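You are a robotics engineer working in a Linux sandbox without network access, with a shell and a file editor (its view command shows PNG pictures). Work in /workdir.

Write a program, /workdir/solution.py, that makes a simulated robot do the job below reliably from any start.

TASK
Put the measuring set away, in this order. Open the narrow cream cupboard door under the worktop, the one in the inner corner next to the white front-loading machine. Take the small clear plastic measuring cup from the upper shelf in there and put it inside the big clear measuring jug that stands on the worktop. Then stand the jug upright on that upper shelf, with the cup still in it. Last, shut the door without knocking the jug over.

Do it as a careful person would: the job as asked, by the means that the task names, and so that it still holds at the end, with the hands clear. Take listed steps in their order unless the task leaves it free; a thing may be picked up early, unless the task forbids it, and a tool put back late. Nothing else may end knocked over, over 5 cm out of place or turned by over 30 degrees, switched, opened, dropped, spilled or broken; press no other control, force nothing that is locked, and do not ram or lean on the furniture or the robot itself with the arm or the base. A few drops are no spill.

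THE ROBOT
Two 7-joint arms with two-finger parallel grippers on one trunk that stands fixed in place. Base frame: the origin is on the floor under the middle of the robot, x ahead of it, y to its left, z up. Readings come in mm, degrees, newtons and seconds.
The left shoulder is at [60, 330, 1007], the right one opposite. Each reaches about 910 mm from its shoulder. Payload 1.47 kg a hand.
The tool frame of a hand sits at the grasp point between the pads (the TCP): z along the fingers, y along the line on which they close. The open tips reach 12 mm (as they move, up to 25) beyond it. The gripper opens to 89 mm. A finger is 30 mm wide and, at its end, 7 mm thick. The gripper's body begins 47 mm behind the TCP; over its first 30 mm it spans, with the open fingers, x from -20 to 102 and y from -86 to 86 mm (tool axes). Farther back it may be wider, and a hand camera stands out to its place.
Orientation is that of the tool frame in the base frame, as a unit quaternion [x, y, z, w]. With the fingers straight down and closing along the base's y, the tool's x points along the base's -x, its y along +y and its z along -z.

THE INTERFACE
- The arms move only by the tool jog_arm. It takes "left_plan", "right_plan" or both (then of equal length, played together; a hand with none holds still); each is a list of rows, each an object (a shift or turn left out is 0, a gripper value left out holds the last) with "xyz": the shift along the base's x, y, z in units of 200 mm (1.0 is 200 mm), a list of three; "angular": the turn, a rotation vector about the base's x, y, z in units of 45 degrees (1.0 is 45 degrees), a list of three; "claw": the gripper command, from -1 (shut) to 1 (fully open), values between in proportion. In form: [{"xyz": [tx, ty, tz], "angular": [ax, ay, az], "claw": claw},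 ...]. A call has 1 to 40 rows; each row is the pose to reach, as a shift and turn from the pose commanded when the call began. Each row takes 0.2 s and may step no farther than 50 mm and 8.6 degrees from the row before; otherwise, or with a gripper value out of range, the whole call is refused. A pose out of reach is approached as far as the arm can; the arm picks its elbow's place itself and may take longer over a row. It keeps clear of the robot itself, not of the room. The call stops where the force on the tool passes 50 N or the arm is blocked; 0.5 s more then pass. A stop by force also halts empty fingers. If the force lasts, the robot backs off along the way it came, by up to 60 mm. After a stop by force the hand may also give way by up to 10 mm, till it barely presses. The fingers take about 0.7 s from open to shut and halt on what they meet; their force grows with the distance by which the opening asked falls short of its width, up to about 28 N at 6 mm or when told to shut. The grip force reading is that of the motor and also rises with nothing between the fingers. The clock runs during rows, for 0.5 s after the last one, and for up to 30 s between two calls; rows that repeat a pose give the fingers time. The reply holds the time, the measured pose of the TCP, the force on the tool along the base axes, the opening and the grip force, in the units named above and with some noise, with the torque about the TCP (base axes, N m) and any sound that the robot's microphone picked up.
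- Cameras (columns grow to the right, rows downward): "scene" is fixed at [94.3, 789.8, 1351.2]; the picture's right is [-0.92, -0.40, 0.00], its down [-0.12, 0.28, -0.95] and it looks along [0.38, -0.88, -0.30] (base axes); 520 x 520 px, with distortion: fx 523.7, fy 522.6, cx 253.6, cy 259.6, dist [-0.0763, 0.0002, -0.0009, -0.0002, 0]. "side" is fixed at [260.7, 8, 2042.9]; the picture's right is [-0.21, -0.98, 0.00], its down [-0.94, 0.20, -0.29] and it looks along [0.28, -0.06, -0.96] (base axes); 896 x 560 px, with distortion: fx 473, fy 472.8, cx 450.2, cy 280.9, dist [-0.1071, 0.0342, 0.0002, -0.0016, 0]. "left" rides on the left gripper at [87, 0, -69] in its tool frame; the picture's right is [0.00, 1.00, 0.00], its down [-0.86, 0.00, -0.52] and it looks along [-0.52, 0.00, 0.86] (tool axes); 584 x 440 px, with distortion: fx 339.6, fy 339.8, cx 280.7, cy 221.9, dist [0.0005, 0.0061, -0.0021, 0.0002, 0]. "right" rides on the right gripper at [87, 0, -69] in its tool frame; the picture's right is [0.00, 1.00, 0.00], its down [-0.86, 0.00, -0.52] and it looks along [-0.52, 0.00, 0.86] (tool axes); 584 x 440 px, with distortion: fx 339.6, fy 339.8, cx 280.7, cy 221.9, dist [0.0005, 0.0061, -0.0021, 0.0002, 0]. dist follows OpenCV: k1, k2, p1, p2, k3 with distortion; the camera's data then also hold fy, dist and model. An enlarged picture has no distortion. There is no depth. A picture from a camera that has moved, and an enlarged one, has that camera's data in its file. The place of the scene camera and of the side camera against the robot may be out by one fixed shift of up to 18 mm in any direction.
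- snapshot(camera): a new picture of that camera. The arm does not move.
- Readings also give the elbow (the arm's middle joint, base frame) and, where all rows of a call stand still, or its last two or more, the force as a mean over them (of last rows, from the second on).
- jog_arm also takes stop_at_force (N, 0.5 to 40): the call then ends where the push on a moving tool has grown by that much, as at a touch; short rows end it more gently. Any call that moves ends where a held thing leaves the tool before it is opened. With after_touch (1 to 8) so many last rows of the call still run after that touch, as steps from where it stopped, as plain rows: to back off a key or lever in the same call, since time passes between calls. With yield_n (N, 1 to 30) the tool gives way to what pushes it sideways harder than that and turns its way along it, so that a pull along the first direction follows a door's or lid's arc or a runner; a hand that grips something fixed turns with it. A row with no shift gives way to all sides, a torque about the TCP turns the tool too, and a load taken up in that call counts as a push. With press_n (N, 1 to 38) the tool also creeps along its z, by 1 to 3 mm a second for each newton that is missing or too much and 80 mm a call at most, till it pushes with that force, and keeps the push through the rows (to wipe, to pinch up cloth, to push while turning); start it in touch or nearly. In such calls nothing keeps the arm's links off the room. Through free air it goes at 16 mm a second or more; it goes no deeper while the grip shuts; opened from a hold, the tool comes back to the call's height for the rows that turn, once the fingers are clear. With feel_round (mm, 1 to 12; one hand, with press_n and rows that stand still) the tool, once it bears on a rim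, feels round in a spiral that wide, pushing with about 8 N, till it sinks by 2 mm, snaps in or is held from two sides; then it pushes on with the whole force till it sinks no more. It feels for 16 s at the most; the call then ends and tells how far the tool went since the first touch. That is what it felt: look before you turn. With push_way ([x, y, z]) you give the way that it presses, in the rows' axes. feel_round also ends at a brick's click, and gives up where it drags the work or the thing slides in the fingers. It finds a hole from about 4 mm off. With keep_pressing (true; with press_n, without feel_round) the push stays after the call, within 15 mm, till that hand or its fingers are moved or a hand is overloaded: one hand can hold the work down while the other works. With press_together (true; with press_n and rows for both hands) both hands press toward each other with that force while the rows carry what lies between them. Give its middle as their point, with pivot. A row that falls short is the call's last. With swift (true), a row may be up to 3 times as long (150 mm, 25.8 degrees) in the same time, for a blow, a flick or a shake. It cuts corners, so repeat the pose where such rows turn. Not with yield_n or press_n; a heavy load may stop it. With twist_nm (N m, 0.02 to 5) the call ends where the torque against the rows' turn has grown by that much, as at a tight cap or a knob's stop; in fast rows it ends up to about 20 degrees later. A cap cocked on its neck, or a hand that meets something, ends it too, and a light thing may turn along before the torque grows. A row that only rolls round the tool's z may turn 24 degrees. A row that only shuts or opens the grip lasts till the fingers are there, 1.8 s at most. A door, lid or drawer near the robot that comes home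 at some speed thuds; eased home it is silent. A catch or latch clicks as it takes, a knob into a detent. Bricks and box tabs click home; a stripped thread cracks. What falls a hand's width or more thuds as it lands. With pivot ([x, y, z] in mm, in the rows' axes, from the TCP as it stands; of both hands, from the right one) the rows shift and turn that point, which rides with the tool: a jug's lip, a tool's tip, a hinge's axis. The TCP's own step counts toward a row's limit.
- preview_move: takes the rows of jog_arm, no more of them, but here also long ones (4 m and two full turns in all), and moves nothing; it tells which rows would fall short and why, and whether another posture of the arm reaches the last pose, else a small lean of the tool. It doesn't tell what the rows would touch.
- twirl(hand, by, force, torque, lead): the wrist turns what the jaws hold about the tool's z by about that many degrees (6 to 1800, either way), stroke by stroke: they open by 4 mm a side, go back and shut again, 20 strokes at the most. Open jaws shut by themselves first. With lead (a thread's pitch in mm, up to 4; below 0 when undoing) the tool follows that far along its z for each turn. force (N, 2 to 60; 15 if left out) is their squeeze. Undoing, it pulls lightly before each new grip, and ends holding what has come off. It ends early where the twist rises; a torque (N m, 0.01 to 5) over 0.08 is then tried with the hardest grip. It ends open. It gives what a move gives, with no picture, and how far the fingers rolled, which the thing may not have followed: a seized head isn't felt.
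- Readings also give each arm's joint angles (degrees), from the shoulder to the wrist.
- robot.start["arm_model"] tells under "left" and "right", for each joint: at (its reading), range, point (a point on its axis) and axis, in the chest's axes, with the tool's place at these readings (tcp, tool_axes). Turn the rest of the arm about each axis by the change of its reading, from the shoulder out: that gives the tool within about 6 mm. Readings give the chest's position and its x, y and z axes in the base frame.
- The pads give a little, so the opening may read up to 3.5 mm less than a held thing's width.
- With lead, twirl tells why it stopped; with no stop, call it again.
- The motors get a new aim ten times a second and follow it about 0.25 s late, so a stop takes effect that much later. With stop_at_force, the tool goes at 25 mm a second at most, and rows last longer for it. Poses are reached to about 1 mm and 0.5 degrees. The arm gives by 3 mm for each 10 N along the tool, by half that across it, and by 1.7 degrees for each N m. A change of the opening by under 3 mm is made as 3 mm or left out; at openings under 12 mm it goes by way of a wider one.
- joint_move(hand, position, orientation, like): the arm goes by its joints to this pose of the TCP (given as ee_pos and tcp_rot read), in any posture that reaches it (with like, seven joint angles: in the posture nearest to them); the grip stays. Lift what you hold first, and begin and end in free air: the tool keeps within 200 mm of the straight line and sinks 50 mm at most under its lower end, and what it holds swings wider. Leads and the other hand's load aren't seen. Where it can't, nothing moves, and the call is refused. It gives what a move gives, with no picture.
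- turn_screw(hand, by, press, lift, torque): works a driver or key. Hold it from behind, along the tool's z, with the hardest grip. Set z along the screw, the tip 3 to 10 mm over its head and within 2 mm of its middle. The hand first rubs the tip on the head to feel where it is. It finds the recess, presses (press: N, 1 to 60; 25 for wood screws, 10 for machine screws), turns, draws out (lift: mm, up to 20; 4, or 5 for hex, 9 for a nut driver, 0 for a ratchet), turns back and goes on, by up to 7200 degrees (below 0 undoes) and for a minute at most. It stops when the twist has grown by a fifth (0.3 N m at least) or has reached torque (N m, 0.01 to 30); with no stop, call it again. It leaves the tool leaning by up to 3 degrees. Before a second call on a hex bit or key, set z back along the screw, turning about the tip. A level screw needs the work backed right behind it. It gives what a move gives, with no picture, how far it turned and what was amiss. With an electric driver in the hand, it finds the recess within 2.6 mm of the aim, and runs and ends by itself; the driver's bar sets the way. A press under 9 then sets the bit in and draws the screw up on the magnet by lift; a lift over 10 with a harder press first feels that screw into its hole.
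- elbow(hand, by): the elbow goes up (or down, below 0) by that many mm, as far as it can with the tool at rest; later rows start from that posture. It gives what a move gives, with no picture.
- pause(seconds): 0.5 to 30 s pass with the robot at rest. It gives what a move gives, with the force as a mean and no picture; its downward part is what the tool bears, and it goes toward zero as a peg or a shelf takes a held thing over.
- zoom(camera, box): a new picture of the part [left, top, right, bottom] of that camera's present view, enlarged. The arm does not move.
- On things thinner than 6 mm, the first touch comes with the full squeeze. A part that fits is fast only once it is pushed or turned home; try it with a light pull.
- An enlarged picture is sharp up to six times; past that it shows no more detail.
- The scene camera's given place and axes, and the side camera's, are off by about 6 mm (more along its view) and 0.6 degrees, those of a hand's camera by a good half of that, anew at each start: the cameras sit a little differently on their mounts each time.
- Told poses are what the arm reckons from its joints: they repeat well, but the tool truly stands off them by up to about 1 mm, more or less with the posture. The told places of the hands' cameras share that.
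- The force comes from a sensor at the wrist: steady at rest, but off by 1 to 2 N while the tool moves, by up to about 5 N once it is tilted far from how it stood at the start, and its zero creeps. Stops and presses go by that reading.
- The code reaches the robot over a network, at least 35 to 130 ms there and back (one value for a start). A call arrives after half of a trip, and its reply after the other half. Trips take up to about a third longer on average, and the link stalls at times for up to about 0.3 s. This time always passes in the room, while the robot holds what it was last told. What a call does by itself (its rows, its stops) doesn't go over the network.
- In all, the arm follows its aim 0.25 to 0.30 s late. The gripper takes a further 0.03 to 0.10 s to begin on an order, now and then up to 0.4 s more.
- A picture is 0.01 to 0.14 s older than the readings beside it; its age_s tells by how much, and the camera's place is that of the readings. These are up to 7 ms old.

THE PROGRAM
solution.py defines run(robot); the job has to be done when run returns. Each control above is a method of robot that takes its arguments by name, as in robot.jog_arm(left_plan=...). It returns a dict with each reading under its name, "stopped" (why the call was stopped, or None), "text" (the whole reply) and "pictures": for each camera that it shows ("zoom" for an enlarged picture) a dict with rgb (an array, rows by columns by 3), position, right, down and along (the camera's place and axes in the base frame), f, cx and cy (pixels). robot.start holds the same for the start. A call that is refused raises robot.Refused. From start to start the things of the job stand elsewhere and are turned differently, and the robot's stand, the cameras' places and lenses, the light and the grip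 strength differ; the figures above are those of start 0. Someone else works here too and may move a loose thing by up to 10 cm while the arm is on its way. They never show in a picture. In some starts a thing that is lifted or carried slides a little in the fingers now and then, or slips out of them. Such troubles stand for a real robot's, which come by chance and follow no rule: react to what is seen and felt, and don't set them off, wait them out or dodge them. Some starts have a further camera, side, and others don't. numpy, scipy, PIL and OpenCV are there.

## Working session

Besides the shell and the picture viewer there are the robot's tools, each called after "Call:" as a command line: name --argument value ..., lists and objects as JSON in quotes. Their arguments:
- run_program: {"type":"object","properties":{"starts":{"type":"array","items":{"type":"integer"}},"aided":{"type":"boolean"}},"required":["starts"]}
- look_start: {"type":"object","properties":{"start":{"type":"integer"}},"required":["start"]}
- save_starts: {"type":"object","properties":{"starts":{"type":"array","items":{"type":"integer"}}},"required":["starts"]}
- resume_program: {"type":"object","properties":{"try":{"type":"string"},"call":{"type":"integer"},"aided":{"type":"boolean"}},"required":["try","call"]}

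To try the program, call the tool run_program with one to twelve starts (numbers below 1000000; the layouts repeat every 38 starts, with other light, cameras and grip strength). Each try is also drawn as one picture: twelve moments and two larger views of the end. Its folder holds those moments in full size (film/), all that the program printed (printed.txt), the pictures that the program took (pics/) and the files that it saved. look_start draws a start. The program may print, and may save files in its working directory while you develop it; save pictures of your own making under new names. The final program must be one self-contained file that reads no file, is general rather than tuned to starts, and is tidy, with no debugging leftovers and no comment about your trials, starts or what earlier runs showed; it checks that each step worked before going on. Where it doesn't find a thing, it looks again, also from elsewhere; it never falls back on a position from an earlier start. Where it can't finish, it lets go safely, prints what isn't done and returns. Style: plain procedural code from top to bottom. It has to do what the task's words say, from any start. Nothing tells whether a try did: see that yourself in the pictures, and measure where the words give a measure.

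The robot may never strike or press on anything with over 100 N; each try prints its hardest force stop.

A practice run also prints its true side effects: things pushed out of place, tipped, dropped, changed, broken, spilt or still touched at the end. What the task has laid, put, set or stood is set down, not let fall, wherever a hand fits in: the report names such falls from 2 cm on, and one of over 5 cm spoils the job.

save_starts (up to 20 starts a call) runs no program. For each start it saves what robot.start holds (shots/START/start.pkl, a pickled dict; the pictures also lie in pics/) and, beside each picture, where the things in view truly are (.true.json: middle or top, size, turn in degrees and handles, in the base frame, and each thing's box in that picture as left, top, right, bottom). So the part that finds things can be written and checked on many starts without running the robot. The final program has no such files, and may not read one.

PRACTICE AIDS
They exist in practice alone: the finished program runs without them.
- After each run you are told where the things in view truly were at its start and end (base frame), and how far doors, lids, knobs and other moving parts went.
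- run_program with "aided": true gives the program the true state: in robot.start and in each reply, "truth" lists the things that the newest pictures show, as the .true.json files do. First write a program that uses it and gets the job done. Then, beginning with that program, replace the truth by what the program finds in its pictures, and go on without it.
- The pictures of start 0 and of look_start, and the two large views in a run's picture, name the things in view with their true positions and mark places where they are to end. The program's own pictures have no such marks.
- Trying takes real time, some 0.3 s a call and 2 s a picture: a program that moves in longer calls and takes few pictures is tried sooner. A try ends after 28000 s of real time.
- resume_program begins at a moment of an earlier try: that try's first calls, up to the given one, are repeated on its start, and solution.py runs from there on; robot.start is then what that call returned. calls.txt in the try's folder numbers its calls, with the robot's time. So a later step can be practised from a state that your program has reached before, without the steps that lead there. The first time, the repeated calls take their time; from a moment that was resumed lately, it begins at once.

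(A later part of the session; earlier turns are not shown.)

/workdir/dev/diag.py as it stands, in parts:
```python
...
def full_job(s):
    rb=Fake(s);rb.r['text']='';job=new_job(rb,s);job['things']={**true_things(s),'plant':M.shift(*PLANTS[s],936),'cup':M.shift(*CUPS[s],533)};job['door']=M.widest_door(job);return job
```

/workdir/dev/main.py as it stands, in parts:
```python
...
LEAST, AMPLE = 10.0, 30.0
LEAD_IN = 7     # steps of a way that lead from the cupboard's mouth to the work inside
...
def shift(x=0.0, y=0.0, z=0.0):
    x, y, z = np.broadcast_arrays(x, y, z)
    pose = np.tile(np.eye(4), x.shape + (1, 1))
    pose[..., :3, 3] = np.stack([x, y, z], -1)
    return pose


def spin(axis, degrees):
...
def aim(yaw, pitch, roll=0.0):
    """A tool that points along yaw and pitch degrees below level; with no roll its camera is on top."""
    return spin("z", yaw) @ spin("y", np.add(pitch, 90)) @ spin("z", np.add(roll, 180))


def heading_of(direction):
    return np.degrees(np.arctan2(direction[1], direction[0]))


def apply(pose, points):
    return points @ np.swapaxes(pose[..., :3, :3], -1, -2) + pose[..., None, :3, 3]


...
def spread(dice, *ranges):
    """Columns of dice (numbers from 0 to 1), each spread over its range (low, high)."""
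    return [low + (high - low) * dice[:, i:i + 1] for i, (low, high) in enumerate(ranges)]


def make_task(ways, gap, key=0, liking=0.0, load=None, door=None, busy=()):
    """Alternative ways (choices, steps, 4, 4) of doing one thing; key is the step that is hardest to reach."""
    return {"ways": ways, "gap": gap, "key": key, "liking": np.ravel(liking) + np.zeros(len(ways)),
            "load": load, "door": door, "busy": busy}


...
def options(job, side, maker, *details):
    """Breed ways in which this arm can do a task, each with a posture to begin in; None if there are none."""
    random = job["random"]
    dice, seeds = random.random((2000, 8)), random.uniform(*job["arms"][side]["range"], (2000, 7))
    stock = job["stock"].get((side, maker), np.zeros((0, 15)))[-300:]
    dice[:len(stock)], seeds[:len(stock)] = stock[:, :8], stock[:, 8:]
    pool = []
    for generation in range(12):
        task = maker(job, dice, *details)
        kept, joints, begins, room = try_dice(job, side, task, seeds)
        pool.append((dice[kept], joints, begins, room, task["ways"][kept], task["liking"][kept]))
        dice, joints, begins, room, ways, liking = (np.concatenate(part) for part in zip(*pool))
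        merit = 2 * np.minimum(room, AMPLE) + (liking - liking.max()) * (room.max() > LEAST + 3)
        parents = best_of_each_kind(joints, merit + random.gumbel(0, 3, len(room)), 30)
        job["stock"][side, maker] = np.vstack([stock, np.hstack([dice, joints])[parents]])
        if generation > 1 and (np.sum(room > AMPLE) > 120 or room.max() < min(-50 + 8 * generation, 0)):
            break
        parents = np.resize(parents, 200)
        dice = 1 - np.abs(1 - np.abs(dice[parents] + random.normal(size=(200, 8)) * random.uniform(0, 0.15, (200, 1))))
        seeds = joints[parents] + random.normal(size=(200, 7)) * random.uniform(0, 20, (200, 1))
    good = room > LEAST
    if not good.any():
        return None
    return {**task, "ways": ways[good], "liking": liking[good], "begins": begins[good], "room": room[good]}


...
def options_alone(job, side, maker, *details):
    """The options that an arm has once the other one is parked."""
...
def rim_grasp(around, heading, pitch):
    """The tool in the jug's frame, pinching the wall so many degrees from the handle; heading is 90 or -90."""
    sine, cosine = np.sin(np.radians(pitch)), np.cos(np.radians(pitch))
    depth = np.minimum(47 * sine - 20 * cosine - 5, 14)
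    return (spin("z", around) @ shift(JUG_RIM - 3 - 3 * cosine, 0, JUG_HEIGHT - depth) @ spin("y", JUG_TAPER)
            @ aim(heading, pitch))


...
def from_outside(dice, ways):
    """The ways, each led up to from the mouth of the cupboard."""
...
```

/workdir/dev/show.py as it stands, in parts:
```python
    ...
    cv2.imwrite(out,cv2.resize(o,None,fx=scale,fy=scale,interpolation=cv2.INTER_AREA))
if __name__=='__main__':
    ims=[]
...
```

View /workdir/dev/m1.png

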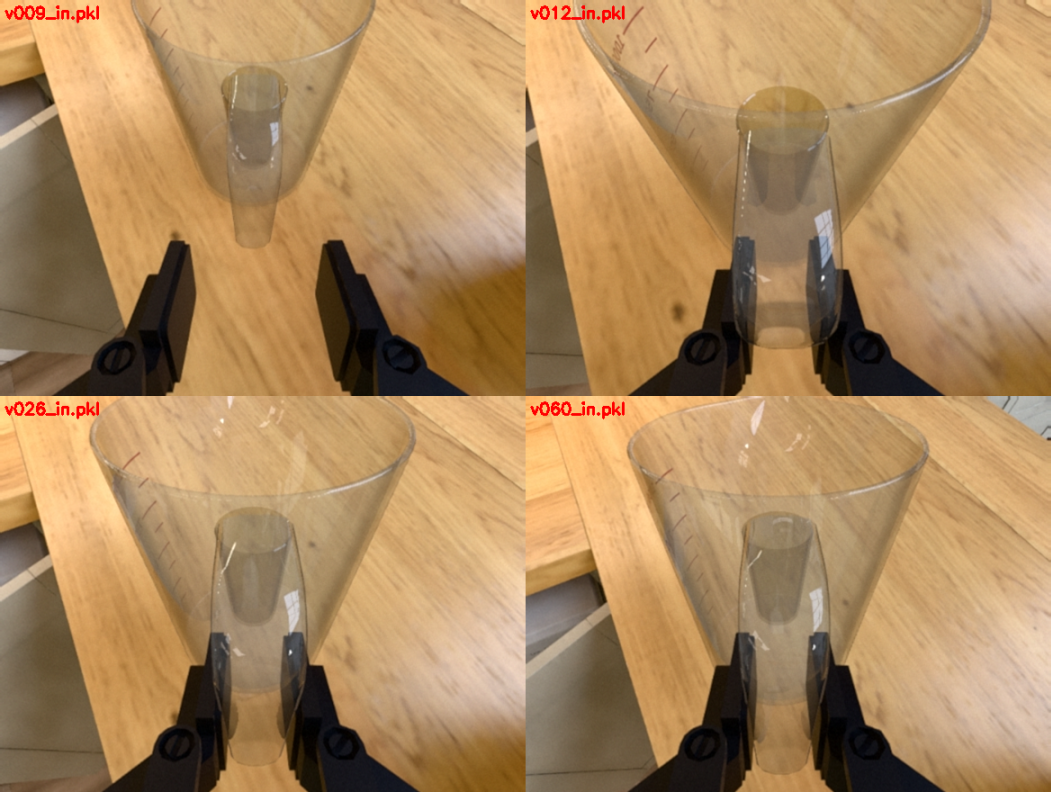

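```bash
cd /workdir/dev; cat > t13.py <<'EOF'
from diag import *
import sys
from main import shift,spin,aim,spread,make_task,from_outside,LEAD_IN,apply
np.set_printoptions(precision=0,suppress=True,linewidth=200)
src=inspect.getsource(M.options).replace('room.max() < min(-50 + 8 * generation, 0)','False').replace('good = room > LEAST','good = room > -500');exec(src,M.__dict__)
ring=lambda n,r,z,b:[(r*np.cos(a),r*np.sin(a),z,b) for a in np.arange(n)*2*np.pi/n]
BALLS=np.array([(0,0,50,45),(0,0,90,42)]+ring(6,34,12,12),float)
def handle_grasp(pitch,height): return shift(94,0,height)@aim(180,pitch)@shift(z=0)
def scoop_task(job,dice,grasp,goal):
    yaw,last_yaw,tilt,last_tilt=spread(dice,(-45,60),(-30,55),(0,40),(0,40))
    cup=job['things']['cup'][:3,3].copy();cup[1]=np.clip(cup[1],-351+59,-18-59)
    part=np.concatenate([np.zeros(3),np.linspace(0,1,8),np.ones(3)])
    height=np.array([92,92,50]+[12]*9+[50,92]);short=np.array([70]+[15]*13)
    t=tilt+part*(last_tilt-tilt)
    jugs=shift(*(cup+part[:,None]*(goal-cup)).T)@spin('z',yaw+part*(last_yaw-yaw))@shift(60-short,0,height)@spin('y',180+t)@shift(66,0,-145)
    load=np.hstack([apply(np.linalg.inv(grasp),BALLS[:,:3]),BALLS[:,3:]])
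    return make_task(from_outside(dice,jugs@grasp),22,LEAD_IN+3,0.0,load,busy=('cup','jug'))
if __name__=='__main__':
  for s in [int(a) for a in sys.argv[1:]]:
    job=full_job(s);cup=job['things']['cup'][:3,3];side='left' if s in(13,26) else 'right';o=[]
    for p,h in ((0,70),(0,105),(10,105)):
        t=M.options_alone(job,side,scoop_task,handle_grasp(p,h),np.array([150,-200,533.]));k=t['room'].argmax();z=t['ways'][k,LEAD_IN+3,:3,2]
        o.append(f"{p},{h}: {t['room'].max():.0f} (y{M.heading_of(z):.0f} p{np.degrees(np.arcsin(-z[2])):.0f})")
    print(s,cup[:2],'  '.join(o),flush=True)
EOF
export OMP_NUM_THREADS=1; time (python t13.py 2 5 6 7 8 9 10 11 12 13 14 15 > /tmp/a & python t13.py 16 17 18 19 23 27 28 31 32 35 36 > /tmp/b; wait); sort -n /tmp/a /tmp/b
```

```text
2 [ 296. -218.] 0,70: -141 (y32 p1)  0,105: -133 (y35 p14)  10,105: -114 (y28 p9)
5 [ 296. -106.] 0,70: 15 (y4 p9)  0,105: -2 (y32 p15)  10,105: 7 (y9 p10)
6 [ 315. -308.] 0,70: 9 (y-18 p8)  0,105: 6 (y-12 p16)  10,105: 5 (y-11 p10)
7 [293. -89.] 0,70: 15 (y17 p9)  0,105: 13 (y23 p23)  10,105: 12 (y36 p11)
8 [ 293. -308.] 0,70: 24 (y-4 p17)  0,105: 25 (y-4 p22)  10,105: 23 (y-4 p19)
9 [ 349. -306.] 0,70: -61 (y5 p10)  0,105: -63 (y4 p37)  10,105: -67 (y4 p22)
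10 [ 379. -219.] 0,70: 2 (y12 p19)  0,105: -7 (y12 p14)  10,105: -6 (y11 p9)
11 [119. -50.] 0,70: 50 (y35 p0)  0,105: 52 (y40 p1)  10,105: 49 (y34 p-10)
12 [ 328. -281.] 0,70: 11 (y-7 p8)  0,105: 3 (y-7 p16)  10,105: 3 (y-7 p10)
13 [ 293. -120.] 0,70: 39 (y14 p15)  0,105: 38 (y15 p20)  10,105: 33 (y13 p16)
14 [ 340. -244.] 0,70: 6 (y5 p8)  0,105: 15 (y5 p22)  10,105: 2 (y4 p9)
15 [ 209. -319.] 0,70: 35 (y-13 p2)  0,105: 36 (y-13 p2)  10,105: 30 (y-8 p-3)
16 [ 337. -127.] 0,70: 5 (y21 p7)  0,105: -2 (y29 p15)  10,105: 2 (y21 p9)
17 [ 222. -315.] 0,70: 32 (y-10 p6)  0,105: 32 (y-9 p5)  10,105: 26 (y-4 p9)
18 [ 351. -224.] 0,70: 2 (y8 p19)  0,105: 15 (y10 p22)  10,105: -2 (y9 p9)
19 [ 388. -310.] 0,70: -35 (y-4 p10)  0,105: -41 (y-3 p15)  10,105: -45 (y-3 p14)
23 [ 308. -306.] 0,70: 9 (y-3 p8)  0,105: 7 (y-11 p17)  10,105: 0 (y-2 p9)
27 [ 331. -130.] 0,70: 6 (y18 p8)  0,105: -2 (y29 p15)  10,105: 3 (y29 p10)
28 [ 242. -124.] 0,70: 26 (y15 p10)  0,105: 16 (y13 p15)  10,105: 15 (y17 p11)
31 [ 291. -166.] 0,70: 14 (y2 p9)  0,105: 1 (y19 p15)  10,105: 9 (y7 p10)
32 [ 281. -328.] 0,70: 26 (y-4 p17)  0,105: 25 (y-4 p21)  10,105: 20 (y-4 p18)
35 [ 291. -100.] 0,70: 16 (y16 p9)  0,105: 15 (y21 p23)  10,105: 10 (y15 p10)
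36 [210. -84.] 0,70: 43 (y20 p8)  0,105: 40 (y20 p9)  10,105: 30 (y16 p8)
real	0m51.308s
user	1m37.305s
sys	0m3.283s
```

```bash
cd /workdir/dev; sed -i 's/((0,70),(0,105),(10,105))/((-15,50),(-30,50),(-30,85),(-42,60))/; s/(0,40),(0,40))/(0,15),(0,15))/' t13.py
export OMP_NUM_THREADS=1; time (python t13.py 2 5 6 7 8 9 10 11 12 13 14 15 > /tmp/a & python t13.py 16 17 18 19 23 27 28 31 32 35 36 > /tmp/b; wait); sort -n /tmp/a /tmp/b
```

```text
2 [ 296. -218.] -15,50: -104 (y27 p16)  -30,50: -83 (y26 p31)  -30,85: -146 (y33 p37)  -42,60: -112 (y28 p43)
5 [ 296. -106.] -15,50: 14 (y23 p21)  -30,50: 7 (y15 p30)  -30,85: 19 (y17 p32)  -42,60: -27 (y18 p42)
6 [ 315. -308.] -15,50: 7 (y-17 p15)  -30,50: 2 (y-10 p30)  -30,85: 9 (y-12 p30)  -42,60: -31 (y1 p42)
7 [293. -89.] -15,50: 15 (y24 p20)  -30,50: 9 (y6 p30)  -30,85: 28 (y19 p31)  -42,60: -27 (y10 p42)
8 [ 293. -308.] -15,50: 27 (y-5 p20)  -30,50: 11 (y-2 p30)  -30,85: 30 (y-4 p31)  -42,60: -27 (y-8 p42)
9 [ 349. -306.] -15,50: -46 (y3 p15)  -30,50: -54 (y0 p30)  -30,85: -62 (y3 p33)  -42,60: -61 (y3 p47)
10 [ 379. -219.] -15,50: 13 (y12 p20)  -30,50: -15 (y0 p30)  -30,85: 16 (y12 p30)  -42,60: -43 (y1 p45)
11 [119. -50.] -15,50: 49 (y33 p15)  -30,50: 45 (y33 p31)  -30,85: 50 (y39 p30)  -42,60: 46 (y29 p42)
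12 [ 328. -281.] -15,50: 6 (y-5 p15)  -30,50: -17 (y-6 p30)  -30,85: -4 (y-9 p30)  -42,60: -44 (y-4 p45)
13 [ 293. -120.] -15,50: 40 (y14 p18)  -30,50: 10 (y5 p30)  -30,85: 32 (y13 p31)  -42,60: -27 (y-2 p42)
14 [ 340. -244.] -15,50: 21 (y2 p20)  -30,50: -10 (y-2 p30)  -30,85: 21 (y3 p30)  -42,60: -43 (y12 p45)
15 [ 209. -319.] -15,50: 38 (y-14 p16)  -30,50: 37 (y-13 p30)  -30,85: 37 (y-13 p30)  -42,60: 21 (y-3 p42)
16 [ 337. -127.] -15,50: -7 (y2 p15)  -30,50: -11 (y11 p30)  -30,85: 17 (y26 p30)  -42,60: -43 (y6 p45)
17 [ 222. -315.] -15,50: 37 (y-15 p15)  -30,50: 37 (y-12 p30)  -30,85: 37 (y-16 p30)  -42,60: 11 (y-2 p42)
18 [ 351. -224.] -15,50: 18 (y10 p19)  -30,50: -14 (y2 p30)  -30,85: 19 (y9 p30)  -42,60: -43 (y-3 p45)
19 [ 388. -310.] -15,50: -29 (y-6 p16)  -30,50: -41 (y-7 p30)  -30,85: -42 (y-6 p30)  -42,60: -52 (y-9 p42)
23 [ 308. -306.] -15,50: 11 (y-13 p15)  -30,50: 5 (y-1 p30)  -30,85: 13 (y-13 p31)  -42,60: -27 (y-5 p42)
27 [ 331. -130.] -15,50: 5 (y20 p21)  -30,50: -10 (y13 p30)  -30,85: 17 (y26 p30)  -42,60: -43 (y25 p45)
28 [ 242. -124.] -15,50: 24 (y11 p15)  -30,50: 14 (y20 p31)  -30,85: 16 (y19 p33)  -42,60: -6 (y13 p42)
31 [ 291. -166.] -15,50: 9 (y24 p22)  -30,50: 7 (y10 p30)  -30,85: 12 (y10 p30)  -42,60: -27 (y-1 p42)
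32 [ 281. -328.] -15,50: 30 (y-5 p20)  -30,50: 17 (y-3 p30)  -30,85: 31 (y-5 p32)  -42,60: -27 (y0 p42)
35 [ 291. -100.] -15,50: 17 (y19 p22)  -30,50: 12 (y5 p30)  -30,85: 29 (y17 p31)  -42,60: -27 (y11 p42)
36 [210. -84.] -15,50: 44 (y15 p15)  -30,50: 29 (y27 p31)  -30,85: 28 (y24 p35)  -42,60: 15 (y13 p42)
real	0m58.918s
user	1m51.005s
sys	0m3.473s
```

```bash
cd /workdir/dev; cat > t14.py <<'EOF'
from t13 import *
print(np.c_[np.arange(len(M.ARM_BALLS)),M.ARM_BALLS[:,0]].astype(int).T) if sys.argv[1]=='2' else 0
for s in [int(a) for a in sys.argv[1:]]:
    job=full_job(s);side='right';print(s,job['things']['cup'][:2,3],job['door'],job['base'][:2,3])
    why(job,side,scoop_task,handle_grasp(-22,65),np.array([150,-200,533.]),n=1)
    why(job,side,M.hook_task,M.rim_grasp(-85,90,30),np.array([150,-200,533.]),n=1)
    why(job,side,M.hook_task,M.rim_grasp(85,-90,30),np.array([150,-200,533.]),n=1)
EOF
export OMP_NUM_THREADS=1; time (python t14.py 2 5 6 9 10 12  > /tmp/a & python t14.py 16 19 23 28 31 14 > /tmp/b; wait); cat /tmp/a /tmp/b
```

```text
[[ 0  1  2  3  4  5  6  7  8  9 10 11 12 13 14 15 16 17 18 19 20 21 22 23 24 25 26 27 28 29 30 31 32 33 34 35]
 [ 0  0  0  0  0  1  1  1  1  1  1  1  2  2  2  2  3  3  3  3  3  3  3  3  3  4  4  4  5  5  5  5  5  5  5  5]]
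2 [ 296. -218.] 70.0 [-705. -626.]
right -151 room=-151@7 trunk=126@18 other=361@20 self1=305@0 self2=149@3 limit=-123@18 ease=-17@10 ball 37 p [227.0, -283.0, 656.0] z [0.61, 0.57, -0.56] [-13, 87, 17, 43, 1, -19, 158]
right -42 room=-42@10 trunk=102@0 other=265@0 self1=298@0 self2=160@0 limit=27@0 ease=-19@11 ball 28 p [200.0, -270.0, 683.0] z [0.86, 0.1, -0.5] [13, 100, -53, 30, -14, 22, 93]
right -100 room=-100@7 trunk=13@2 other=352@20 self1=280@2 self2=145@8 limit=-63@3 ease=-89@10 ball 36 p [188.0, -239.0, 683.0] z [0.73, 0.47, -0.5] [12, 103, -43, 32, 42, -5, 6]
5 [ 296. -106.] 70.0 [-505. -526.]
right 13 room=14@8 trunk=67@0 other=209@0 self1=276@20 self2=172@7 limit=13@10 ease=49@10 ball 28 p [193.0, -139.0, 638.0] z [0.85, 0.27, -0.45] [63, 110, -66, 80, 45, 2, -117]
right 24 room=25@10 trunk=43@0 other=176@0 self1=266@0 self2=132@0 limit=25@8 ease=24@10 ball 32 p [213.0, -178.0, 683.0] z [0.82, 0.28, -0.5] [50, 92, -48, 64, 137, -17, -51]
right 25 room=25@5 trunk=57@20 other=218@20 self1=262@0 self2=147@0 limit=29@8 ease=26@6 ball 44 p [186.0, -108.0, 683.0] z [0.8, 0.34, -0.5] [60, 99, -60, 79, 54, -2, 34]
6 [ 315. -308.] 70.0 [-605. -525.]
right 7 room=7@8 trunk=30@0 other=212@0 self1=204@0 self2=180@4 limit=7@10 ease=66@10 ball 27 p [203.0, -269.0, 625.0] z [0.91, -0.19, -0.38] [-129, -110, 111, 75, 14, 23, -79]
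right 12 room=12@10 trunk=51@20 other=227@0 self1=282@20 self2=168@0 limit=13@8 ease=50@19 ball 28 p [205.0, -306.0, 683.0] z [0.8, -0.34, -0.5] [54, 105, -73, 82, 39, 35, 84]
right -1 room=-1@10 trunk=69@0 other=219@0 self1=290@20 self2=157@19 limit=2@8 ease=23@20 ball 58 p [231.0, -238.0, 683.0] z [0.83, -0.26, -0.5] [43, 107, -80, 61, 37, 40, 76]
9 [ 349. -306.] 70.0 [-505. -725.]
right -54 room=-54@10 trunk=102@0 other=214@0 self1=321@0 self2=170@17 limit=7@10 ease=-27@17 ball 28 p [235.0, -297.0, 626.0] z [0.92, 0.04, -0.38] [36, 112, -75, 31, 3, 41, -75]
right -43 room=-43@10 trunk=80@0 other=194@0 self1=282@0 self2=169@7 limit=39@10 ease=-6@10 ball 27 p [241.0, -324.0, 683.0] z [0.85, -0.19, -0.5] [-146, -99, 123, 33, -4, 55, 106]
right -92 room=-92@7 trunk=125@7 other=275@0 self1=313@7 self2=155@1 limit=-64@7 ease=-91@11 ball 58 p [245.0, -271.0, 683.0] z [0.87, 0.05, -0.5] [-154, -103, 123, 19, -7, 46, 89]
10 [ 379. -219.] 70.0 [-505. -526.]
right -10 room=-10@8 trunk=65@0 other=153@0 self1=265@0 self2=146@0 limit=32@10 ease=26@10 ball 32 p [277.0, -244.0, 642.0] z [0.86, 0.21, -0.47] [46, 103, -56, 62, 143, -12, 130]
right 11 room=11@10 trunk=68@0 other=192@0 self1=256@0 self2=108@0 limit=23@8 ease=16@10 ball 24 p [283.0, -271.0, 683.0] z [0.86, 0.1, -0.5] [41, 89, -42, 70, 121, -21, -36]
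right 13 room=13@7 trunk=15@0 other=180@0 self1=224@0 self2=142@20 limit=28@0 ease=20@10 ball 58 p [270.0, -207.0, 683.0] z [0.83, 0.23, -0.5] [-139, -93, 132, 58, 140, -17, -67]
12 [ 328. -281.] 70.0 [-505. -625.]
right -1 room=-1@12 trunk=82@11 other=190@0 self1=295@20 self2=163@19 limit=6@10 ease=47@10 ball 28 p [214.0, -265.0, 625.0] z [0.92, -0.13, -0.37] [55, 112, -75, 60, 19, 39, -79]
right -3 room=-3@10 trunk=31@0 other=197@0 self1=331@0 self2=169@7 limit=-1@2 ease=46@7 ball 28 p [219.0, -292.0, 683.0] z [0.83, -0.25, -0.5] [60, 106, -77, 70, 37, 45, 90]
right -6 room=-5@10 trunk=22@0 other=183@0 self1=268@0 self2=179@7 limit=-6@8 ease=49@10 ball 27 p [230.0, -231.0, 683.0] z [0.86, -0.07, -0.5] [-127, -107, 102, 60, 35, 38, 76]
16 [ 337. -127.] 70.0 [-505. -526.]
right 11 room=13@8 trunk=23@0 other=193@0 self1=253@0 self2=163@10 limit=12@10 ease=11@10 ball 32 p [235.0, -171.0, 633.0] z [0.83, 0.36, -0.42] [47, 110, -60, 52, 135, -15, 139]
right 11 room=12@4 trunk=16@0 other=185@0 self1=251@0 self2=118@20 limit=18@8 ease=11@10 ball 44 p [251.0, -195.0, 683.0] z [0.83, 0.24, -0.5] [42, 91, -42, 61, 123, -20, -43]
right 9 room=9@12 trunk=10@20 other=207@0 self1=214@0 self2=147@0 limit=10@8 ease=24@20 ball 28 p [228.0, -120.0, 683.0] z [0.82, 0.28, -0.5] [54, 98, -62, 77, 37, 1, 51]
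19 [ 388. -310.] 70.0 [-555. -626.]
right -30 room=-30@8 trunk=77@0 other=210@0 self1=306@0 self2=174@18 limit=7@10 ease=7@10 ball 27 p [274.0, -279.0, 626.0] z [0.92, -0.11, -0.38] [28, 112, -76, 34, 6, 40, -76]
right -27 room=-27@10 trunk=52@20 other=206@0 self1=269@20 self2=168@7 limit=-9@3 ease=16@10 ball 26 p [278.0, -312.0, 683.0] z [0.81, -0.31, -0.5] [-146, -110, 90, 42, 40, 54, 92]
right -47 room=-47@7 trunk=106@7 other=194@0 self1=347@4 self2=139@0 limit=10@8 ease=-13@20 ball 58 p [292.0, -258.0, 683.0] z [0.86, -0.1, -0.5] [25, 104, -70, 31, 10, 41, 85]
23 [ 308. -306.] 70.0 [-605. -525.]
right 11 room=11@8 trunk=12@0 other=214@0 self1=227@0 self2=160@20 limit=13@10 ease=59@10 ball 28 p [197.0, -261.0, 625.0] z [0.89, -0.25, -0.38] [49, 110, -70, 69, 15, 32, -78]
right 11 room=11@10 trunk=33@0 other=201@0 self1=286@0 self2=179@7 limit=23@8 ease=74@10 ball 28 p [198.0, -307.0, 683.0] z [0.81, -0.32, -0.5] [54, 100, -68, 86, 30, 29, 88]
right 2 room=2@10 trunk=61@0 other=212@0 self1=297@0 self2=179@7 limit=7@8 ease=52@10 ball 58 p [223.0, -237.0, 683.0] z [0.83, -0.26, -0.5] [45, 109, -81, 63, 41, 40, 74]
28 [ 242. -124.] 70.0 [-505. -625.]
right 13 room=13@8 trunk=109@11 other=217@0 self1=268@20 self2=172@20 limit=13@10 ease=24@10 ball 28 p [130.0, -145.0, 628.0] z [0.9, 0.17, -0.39] [-129, -108, 112, 44, -2, 36, -74]
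right 21 room=21@6 trunk=79@0 other=163@0 self1=330@0 self2=172@20 limit=21@8 ease=51@10 ball 44 p [144.0, -173.0, 683.0] z [0.86, 0.06, -0.5] [61, 102, -72, 62, 25, 34, 89]
right 21 room=21@10 trunk=77@0 other=206@0 self1=306@0 self2=173@0 limit=24@8 ease=54@10 ball 27 p [133.0, -130.0, 683.0] z [0.78, 0.37, -0.5] [59, 100, -65, 68, 25, 8, 64]
31 [ 291. -166.] 70.0 [-554. -576.]
right 11 room=11@9 trunk=179@10 other=347@0 self1=270@20 self2=98@20 limit=13@19 ease=12@10 ball 19 p [190.0, -212.0, 633.0] z [0.82, 0.38, -0.42] [24, 95, -8, 54, 63, -40, 155]
right 16 room=16@10 trunk=28@0 other=196@0 self1=236@0 self2=139@20 limit=17@8 ease=19@10 ball 32 p [206.0, -235.0, 683.0] z [0.83, 0.25, -0.5] [-140, -94, 131, 51, 149, -20, -66]
right 14 room=14@10 trunk=54@0 other=209@0 self1=263@0 self2=150@0 limit=18@8 ease=52@10 ball 28 p [183.0, -146.0, 683.0] z [0.85, 0.17, -0.5] [51, 102, -69, 64, 28, 16, 67]
14 [ 340. -244.] 70.0 [-555. -476.]
right 15 room=16@10 trunk=116@0 other=315@0 self1=250@0 self2=103@0 limit=15@4 ease=15@10 ball 19 p [229.0, -247.0, 632.0] z [0.91, 0.03, -0.41] [27, 94, -19, 62, 91, -43, 154]
right 23 room=23@10 trunk=78@0 other=227@0 self1=237@0 self2=106@0 limit=37@8 ease=31@10 ball 32 p [235.0, -275.0, 683.0] z [0.86, -0.09, -0.5] [-144, -88, 142, 66, 133, -31, -47]
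right 10 room=10@11 trunk=35@0 other=209@0 self1=222@19 self2=83@20 limit=13@8 ease=26@12 ball 28 p [237.0, -206.0, 683.0] z [0.87, 0.02, -0.5] [57, 102, -64, 89, 56, 6, 44]
real	0m26.473s
user	0m49.743s
sys	0m2.407s
```

```bash
cd /workdir/dev; cat > t13.py <<'EOF'
from diag import *
import sys
from main import shift,spin,aim,spread,make_task,from_outside,LEAD_IN,apply
np.set_printoptions(precision=0,suppress=True,linewidth=200)
src=inspect.getsource(M.options).replace('room.max() < min(-50 + 8 * generation, 0)','False').replace('good = room > LEAST','good = room > -500').replace('range(12)','range(16)');exec(src,M.__dict__)
ring=lambda n,r,z,b:[(r*np.cos(a),r*np.sin(a),z,b) for a in np.arange(n)*2*np.pi/n]
BALLS=np.array([(0,0,50,45),(0,0,90,42),(50,0,125,12)]+ring(6,34,12,12),float)
def handle_grasp(pitch,height): return shift(94,0,height)@aim(180,pitch)@shift(z=-11)
def scoop_task(job,dice,grasp,goal):
    yaw,last_yaw,high,low=spread(dice,(-30,50),(-30,55),(-25,15),(-3,15))
    cup=job['things']['cup'][:3,3].copy();cup[1]=np.clip(cup[1],-351+59,-18-59)
    part=np.concatenate([np.zeros(3),np.linspace(0,1,8),np.ones(3)])
    height=np.array([88,88,50]+[14]*9+[50,88]);short=np.array([70]+[25]*13)
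    t=low+(high-low)*(height-14)/74
    jugs=shift(*(cup+part[:,None]*(goal-cup)).T)@spin('z',yaw+part*(last_yaw-yaw))@shift(60-short,0,height)@spin('y',180+t)@shift(66,0,-145)
    load=np.hstack([apply(np.linalg.inv(grasp),BALLS[:,:3]),BALLS[:,3:]])
    return make_task(from_outside(dice,jugs@grasp),22,LEAD_IN+3,0.0,load,busy=('cup','jug'))
if __name__=='__main__':
  for s in [int(a) for a in sys.argv[1:]]:
    job=full_job(s);cup=job['things']['cup'][:3,3];side='left' if s in(13,26) else 'right';o=[]
    for p,h in ((-15,55),(-5,55),(-15,55),(-25,55),(-35,55),(-20,80)):
        t=M.options_alone(job,side,scoop_task,handle_grasp(p,h),np.array([150,-200,533.]));k=t['room'].argmax();z=t['ways'][k,LEAD_IN+3,:3,2];z1=t['ways'][k,LEAD_IN+1,:3,2]
        o.append(f"{p},{h}: {t['room'].max():.0f} (y{M.heading_of(z):.0f} p{np.degrees(np.arcsin(-z1[2])):.0f}/{np.degrees(np.arcsin(-z[2])):.0f})")
    print(s,cup[:2],'  '.join(o[1:]),flush=True)
EOF
export OMP_NUM_THREADS=1; time (python t13.py 2 5 6 9 10 12 > /tmp/a & python t13.py 16 18 19 23 28 31 > /tmp/b; wait); sort -n /tmp/a /tmp/b
```

```text
2 [ 296. -218.] -5,55: -6 (y16 p2/8)  -15,55: 2 (y15 p12/13)  -25,55: -9 (y13 p14/22)  -35,55: -25 (y13 p30/32)  -20,80: -34 (y19 p19/22)
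5 [ 296. -106.] -5,55: 52 (y16 p3/12)  -15,55: 46 (y22 p7/17)  -25,55: 36 (y7 p11/23)  -35,55: 36 (y13 p25/33)  -20,80: 35 (y19 p15/24)
6 [ 315. -308.] -5,55: 38 (y-18 p5/11)  -15,55: 40 (y-12 p7/16)  -25,55: 37 (y-18 p16/24)  -35,55: 32 (y-16 p23/33)  -20,80: 36 (y-15 p17/26)
9 [ 349. -306.] -5,55: -29 (y2 p2/10)  -15,55: -24 (y2 p14/13)  -25,55: -30 (y0 p14/22)  -35,55: -38 (y-1 p27/32)  -20,80: -37 (y3 p11/18)
10 [ 379. -219.] -5,55: 36 (y-7 p-0/10)  -15,55: 32 (y-7 p7/15)  -25,55: 28 (y9 p22/29)  -35,55: 28 (y10 p21/33)  -20,80: 26 (y-8 p13/23)
12 [ 328. -281.] -5,55: 40 (y-9 p5/11)  -15,55: 39 (y-10 p6/16)  -25,55: 36 (y-12 p15/23)  -35,55: 25 (y-12 p22/32)  -20,80: 36 (y-11 p15/24)
16 [ 337. -127.] -5,55: 42 (y9 p-1/11)  -15,55: 38 (y17 p3/17)  -25,55: 29 (y17 p9/22)  -35,55: 28 (y25 p27/32)  -20,80: 25 (y18 p13/23)
18 [ 351. -224.] -5,55: 41 (y-4 p-2/10)  -15,55: 37 (y-8 p4/16)  -25,55: 35 (y8 p21/31)  -35,55: 33 (y7 p25/35)  -20,80: 32 (y9 p24/30)
19 [ 388. -310.] -5,55: -7 (y-9 p0/14)  -15,55: -4 (y-9 p11/18)  -25,55: -5 (y-9 p18/23)  -35,55: -18 (y-10 p27/32)  -20,80: -14 (y-8 p15/23)
23 [ 308. -306.] -5,55: 39 (y-19 p0/10)  -15,55: 41 (y-18 p6/16)  -25,55: 38 (y-11 p14/24)  -35,55: 34 (y-14 p25/32)  -20,80: 39 (y-13 p15/24)
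28 [ 242. -124.] -5,55: 56 (y19 p-3/10)  -15,55: 55 (y17 p7/18)  -25,55: 44 (y13 p10/25)  -35,55: 38 (y10 p25/35)  -20,80: 51 (y18 p15/22)
31 [ 291. -166.] -5,55: 54 (y8 p4/12)  -15,55: 49 (y5 p7/17)  -25,55: 40 (y1 p16/24)  -35,55: 35 (y3 p24/33)  -20,80: 40 (y6 p17/24)
real	1m0.129s
user	1m52.124s
sys	0m2.871s
```

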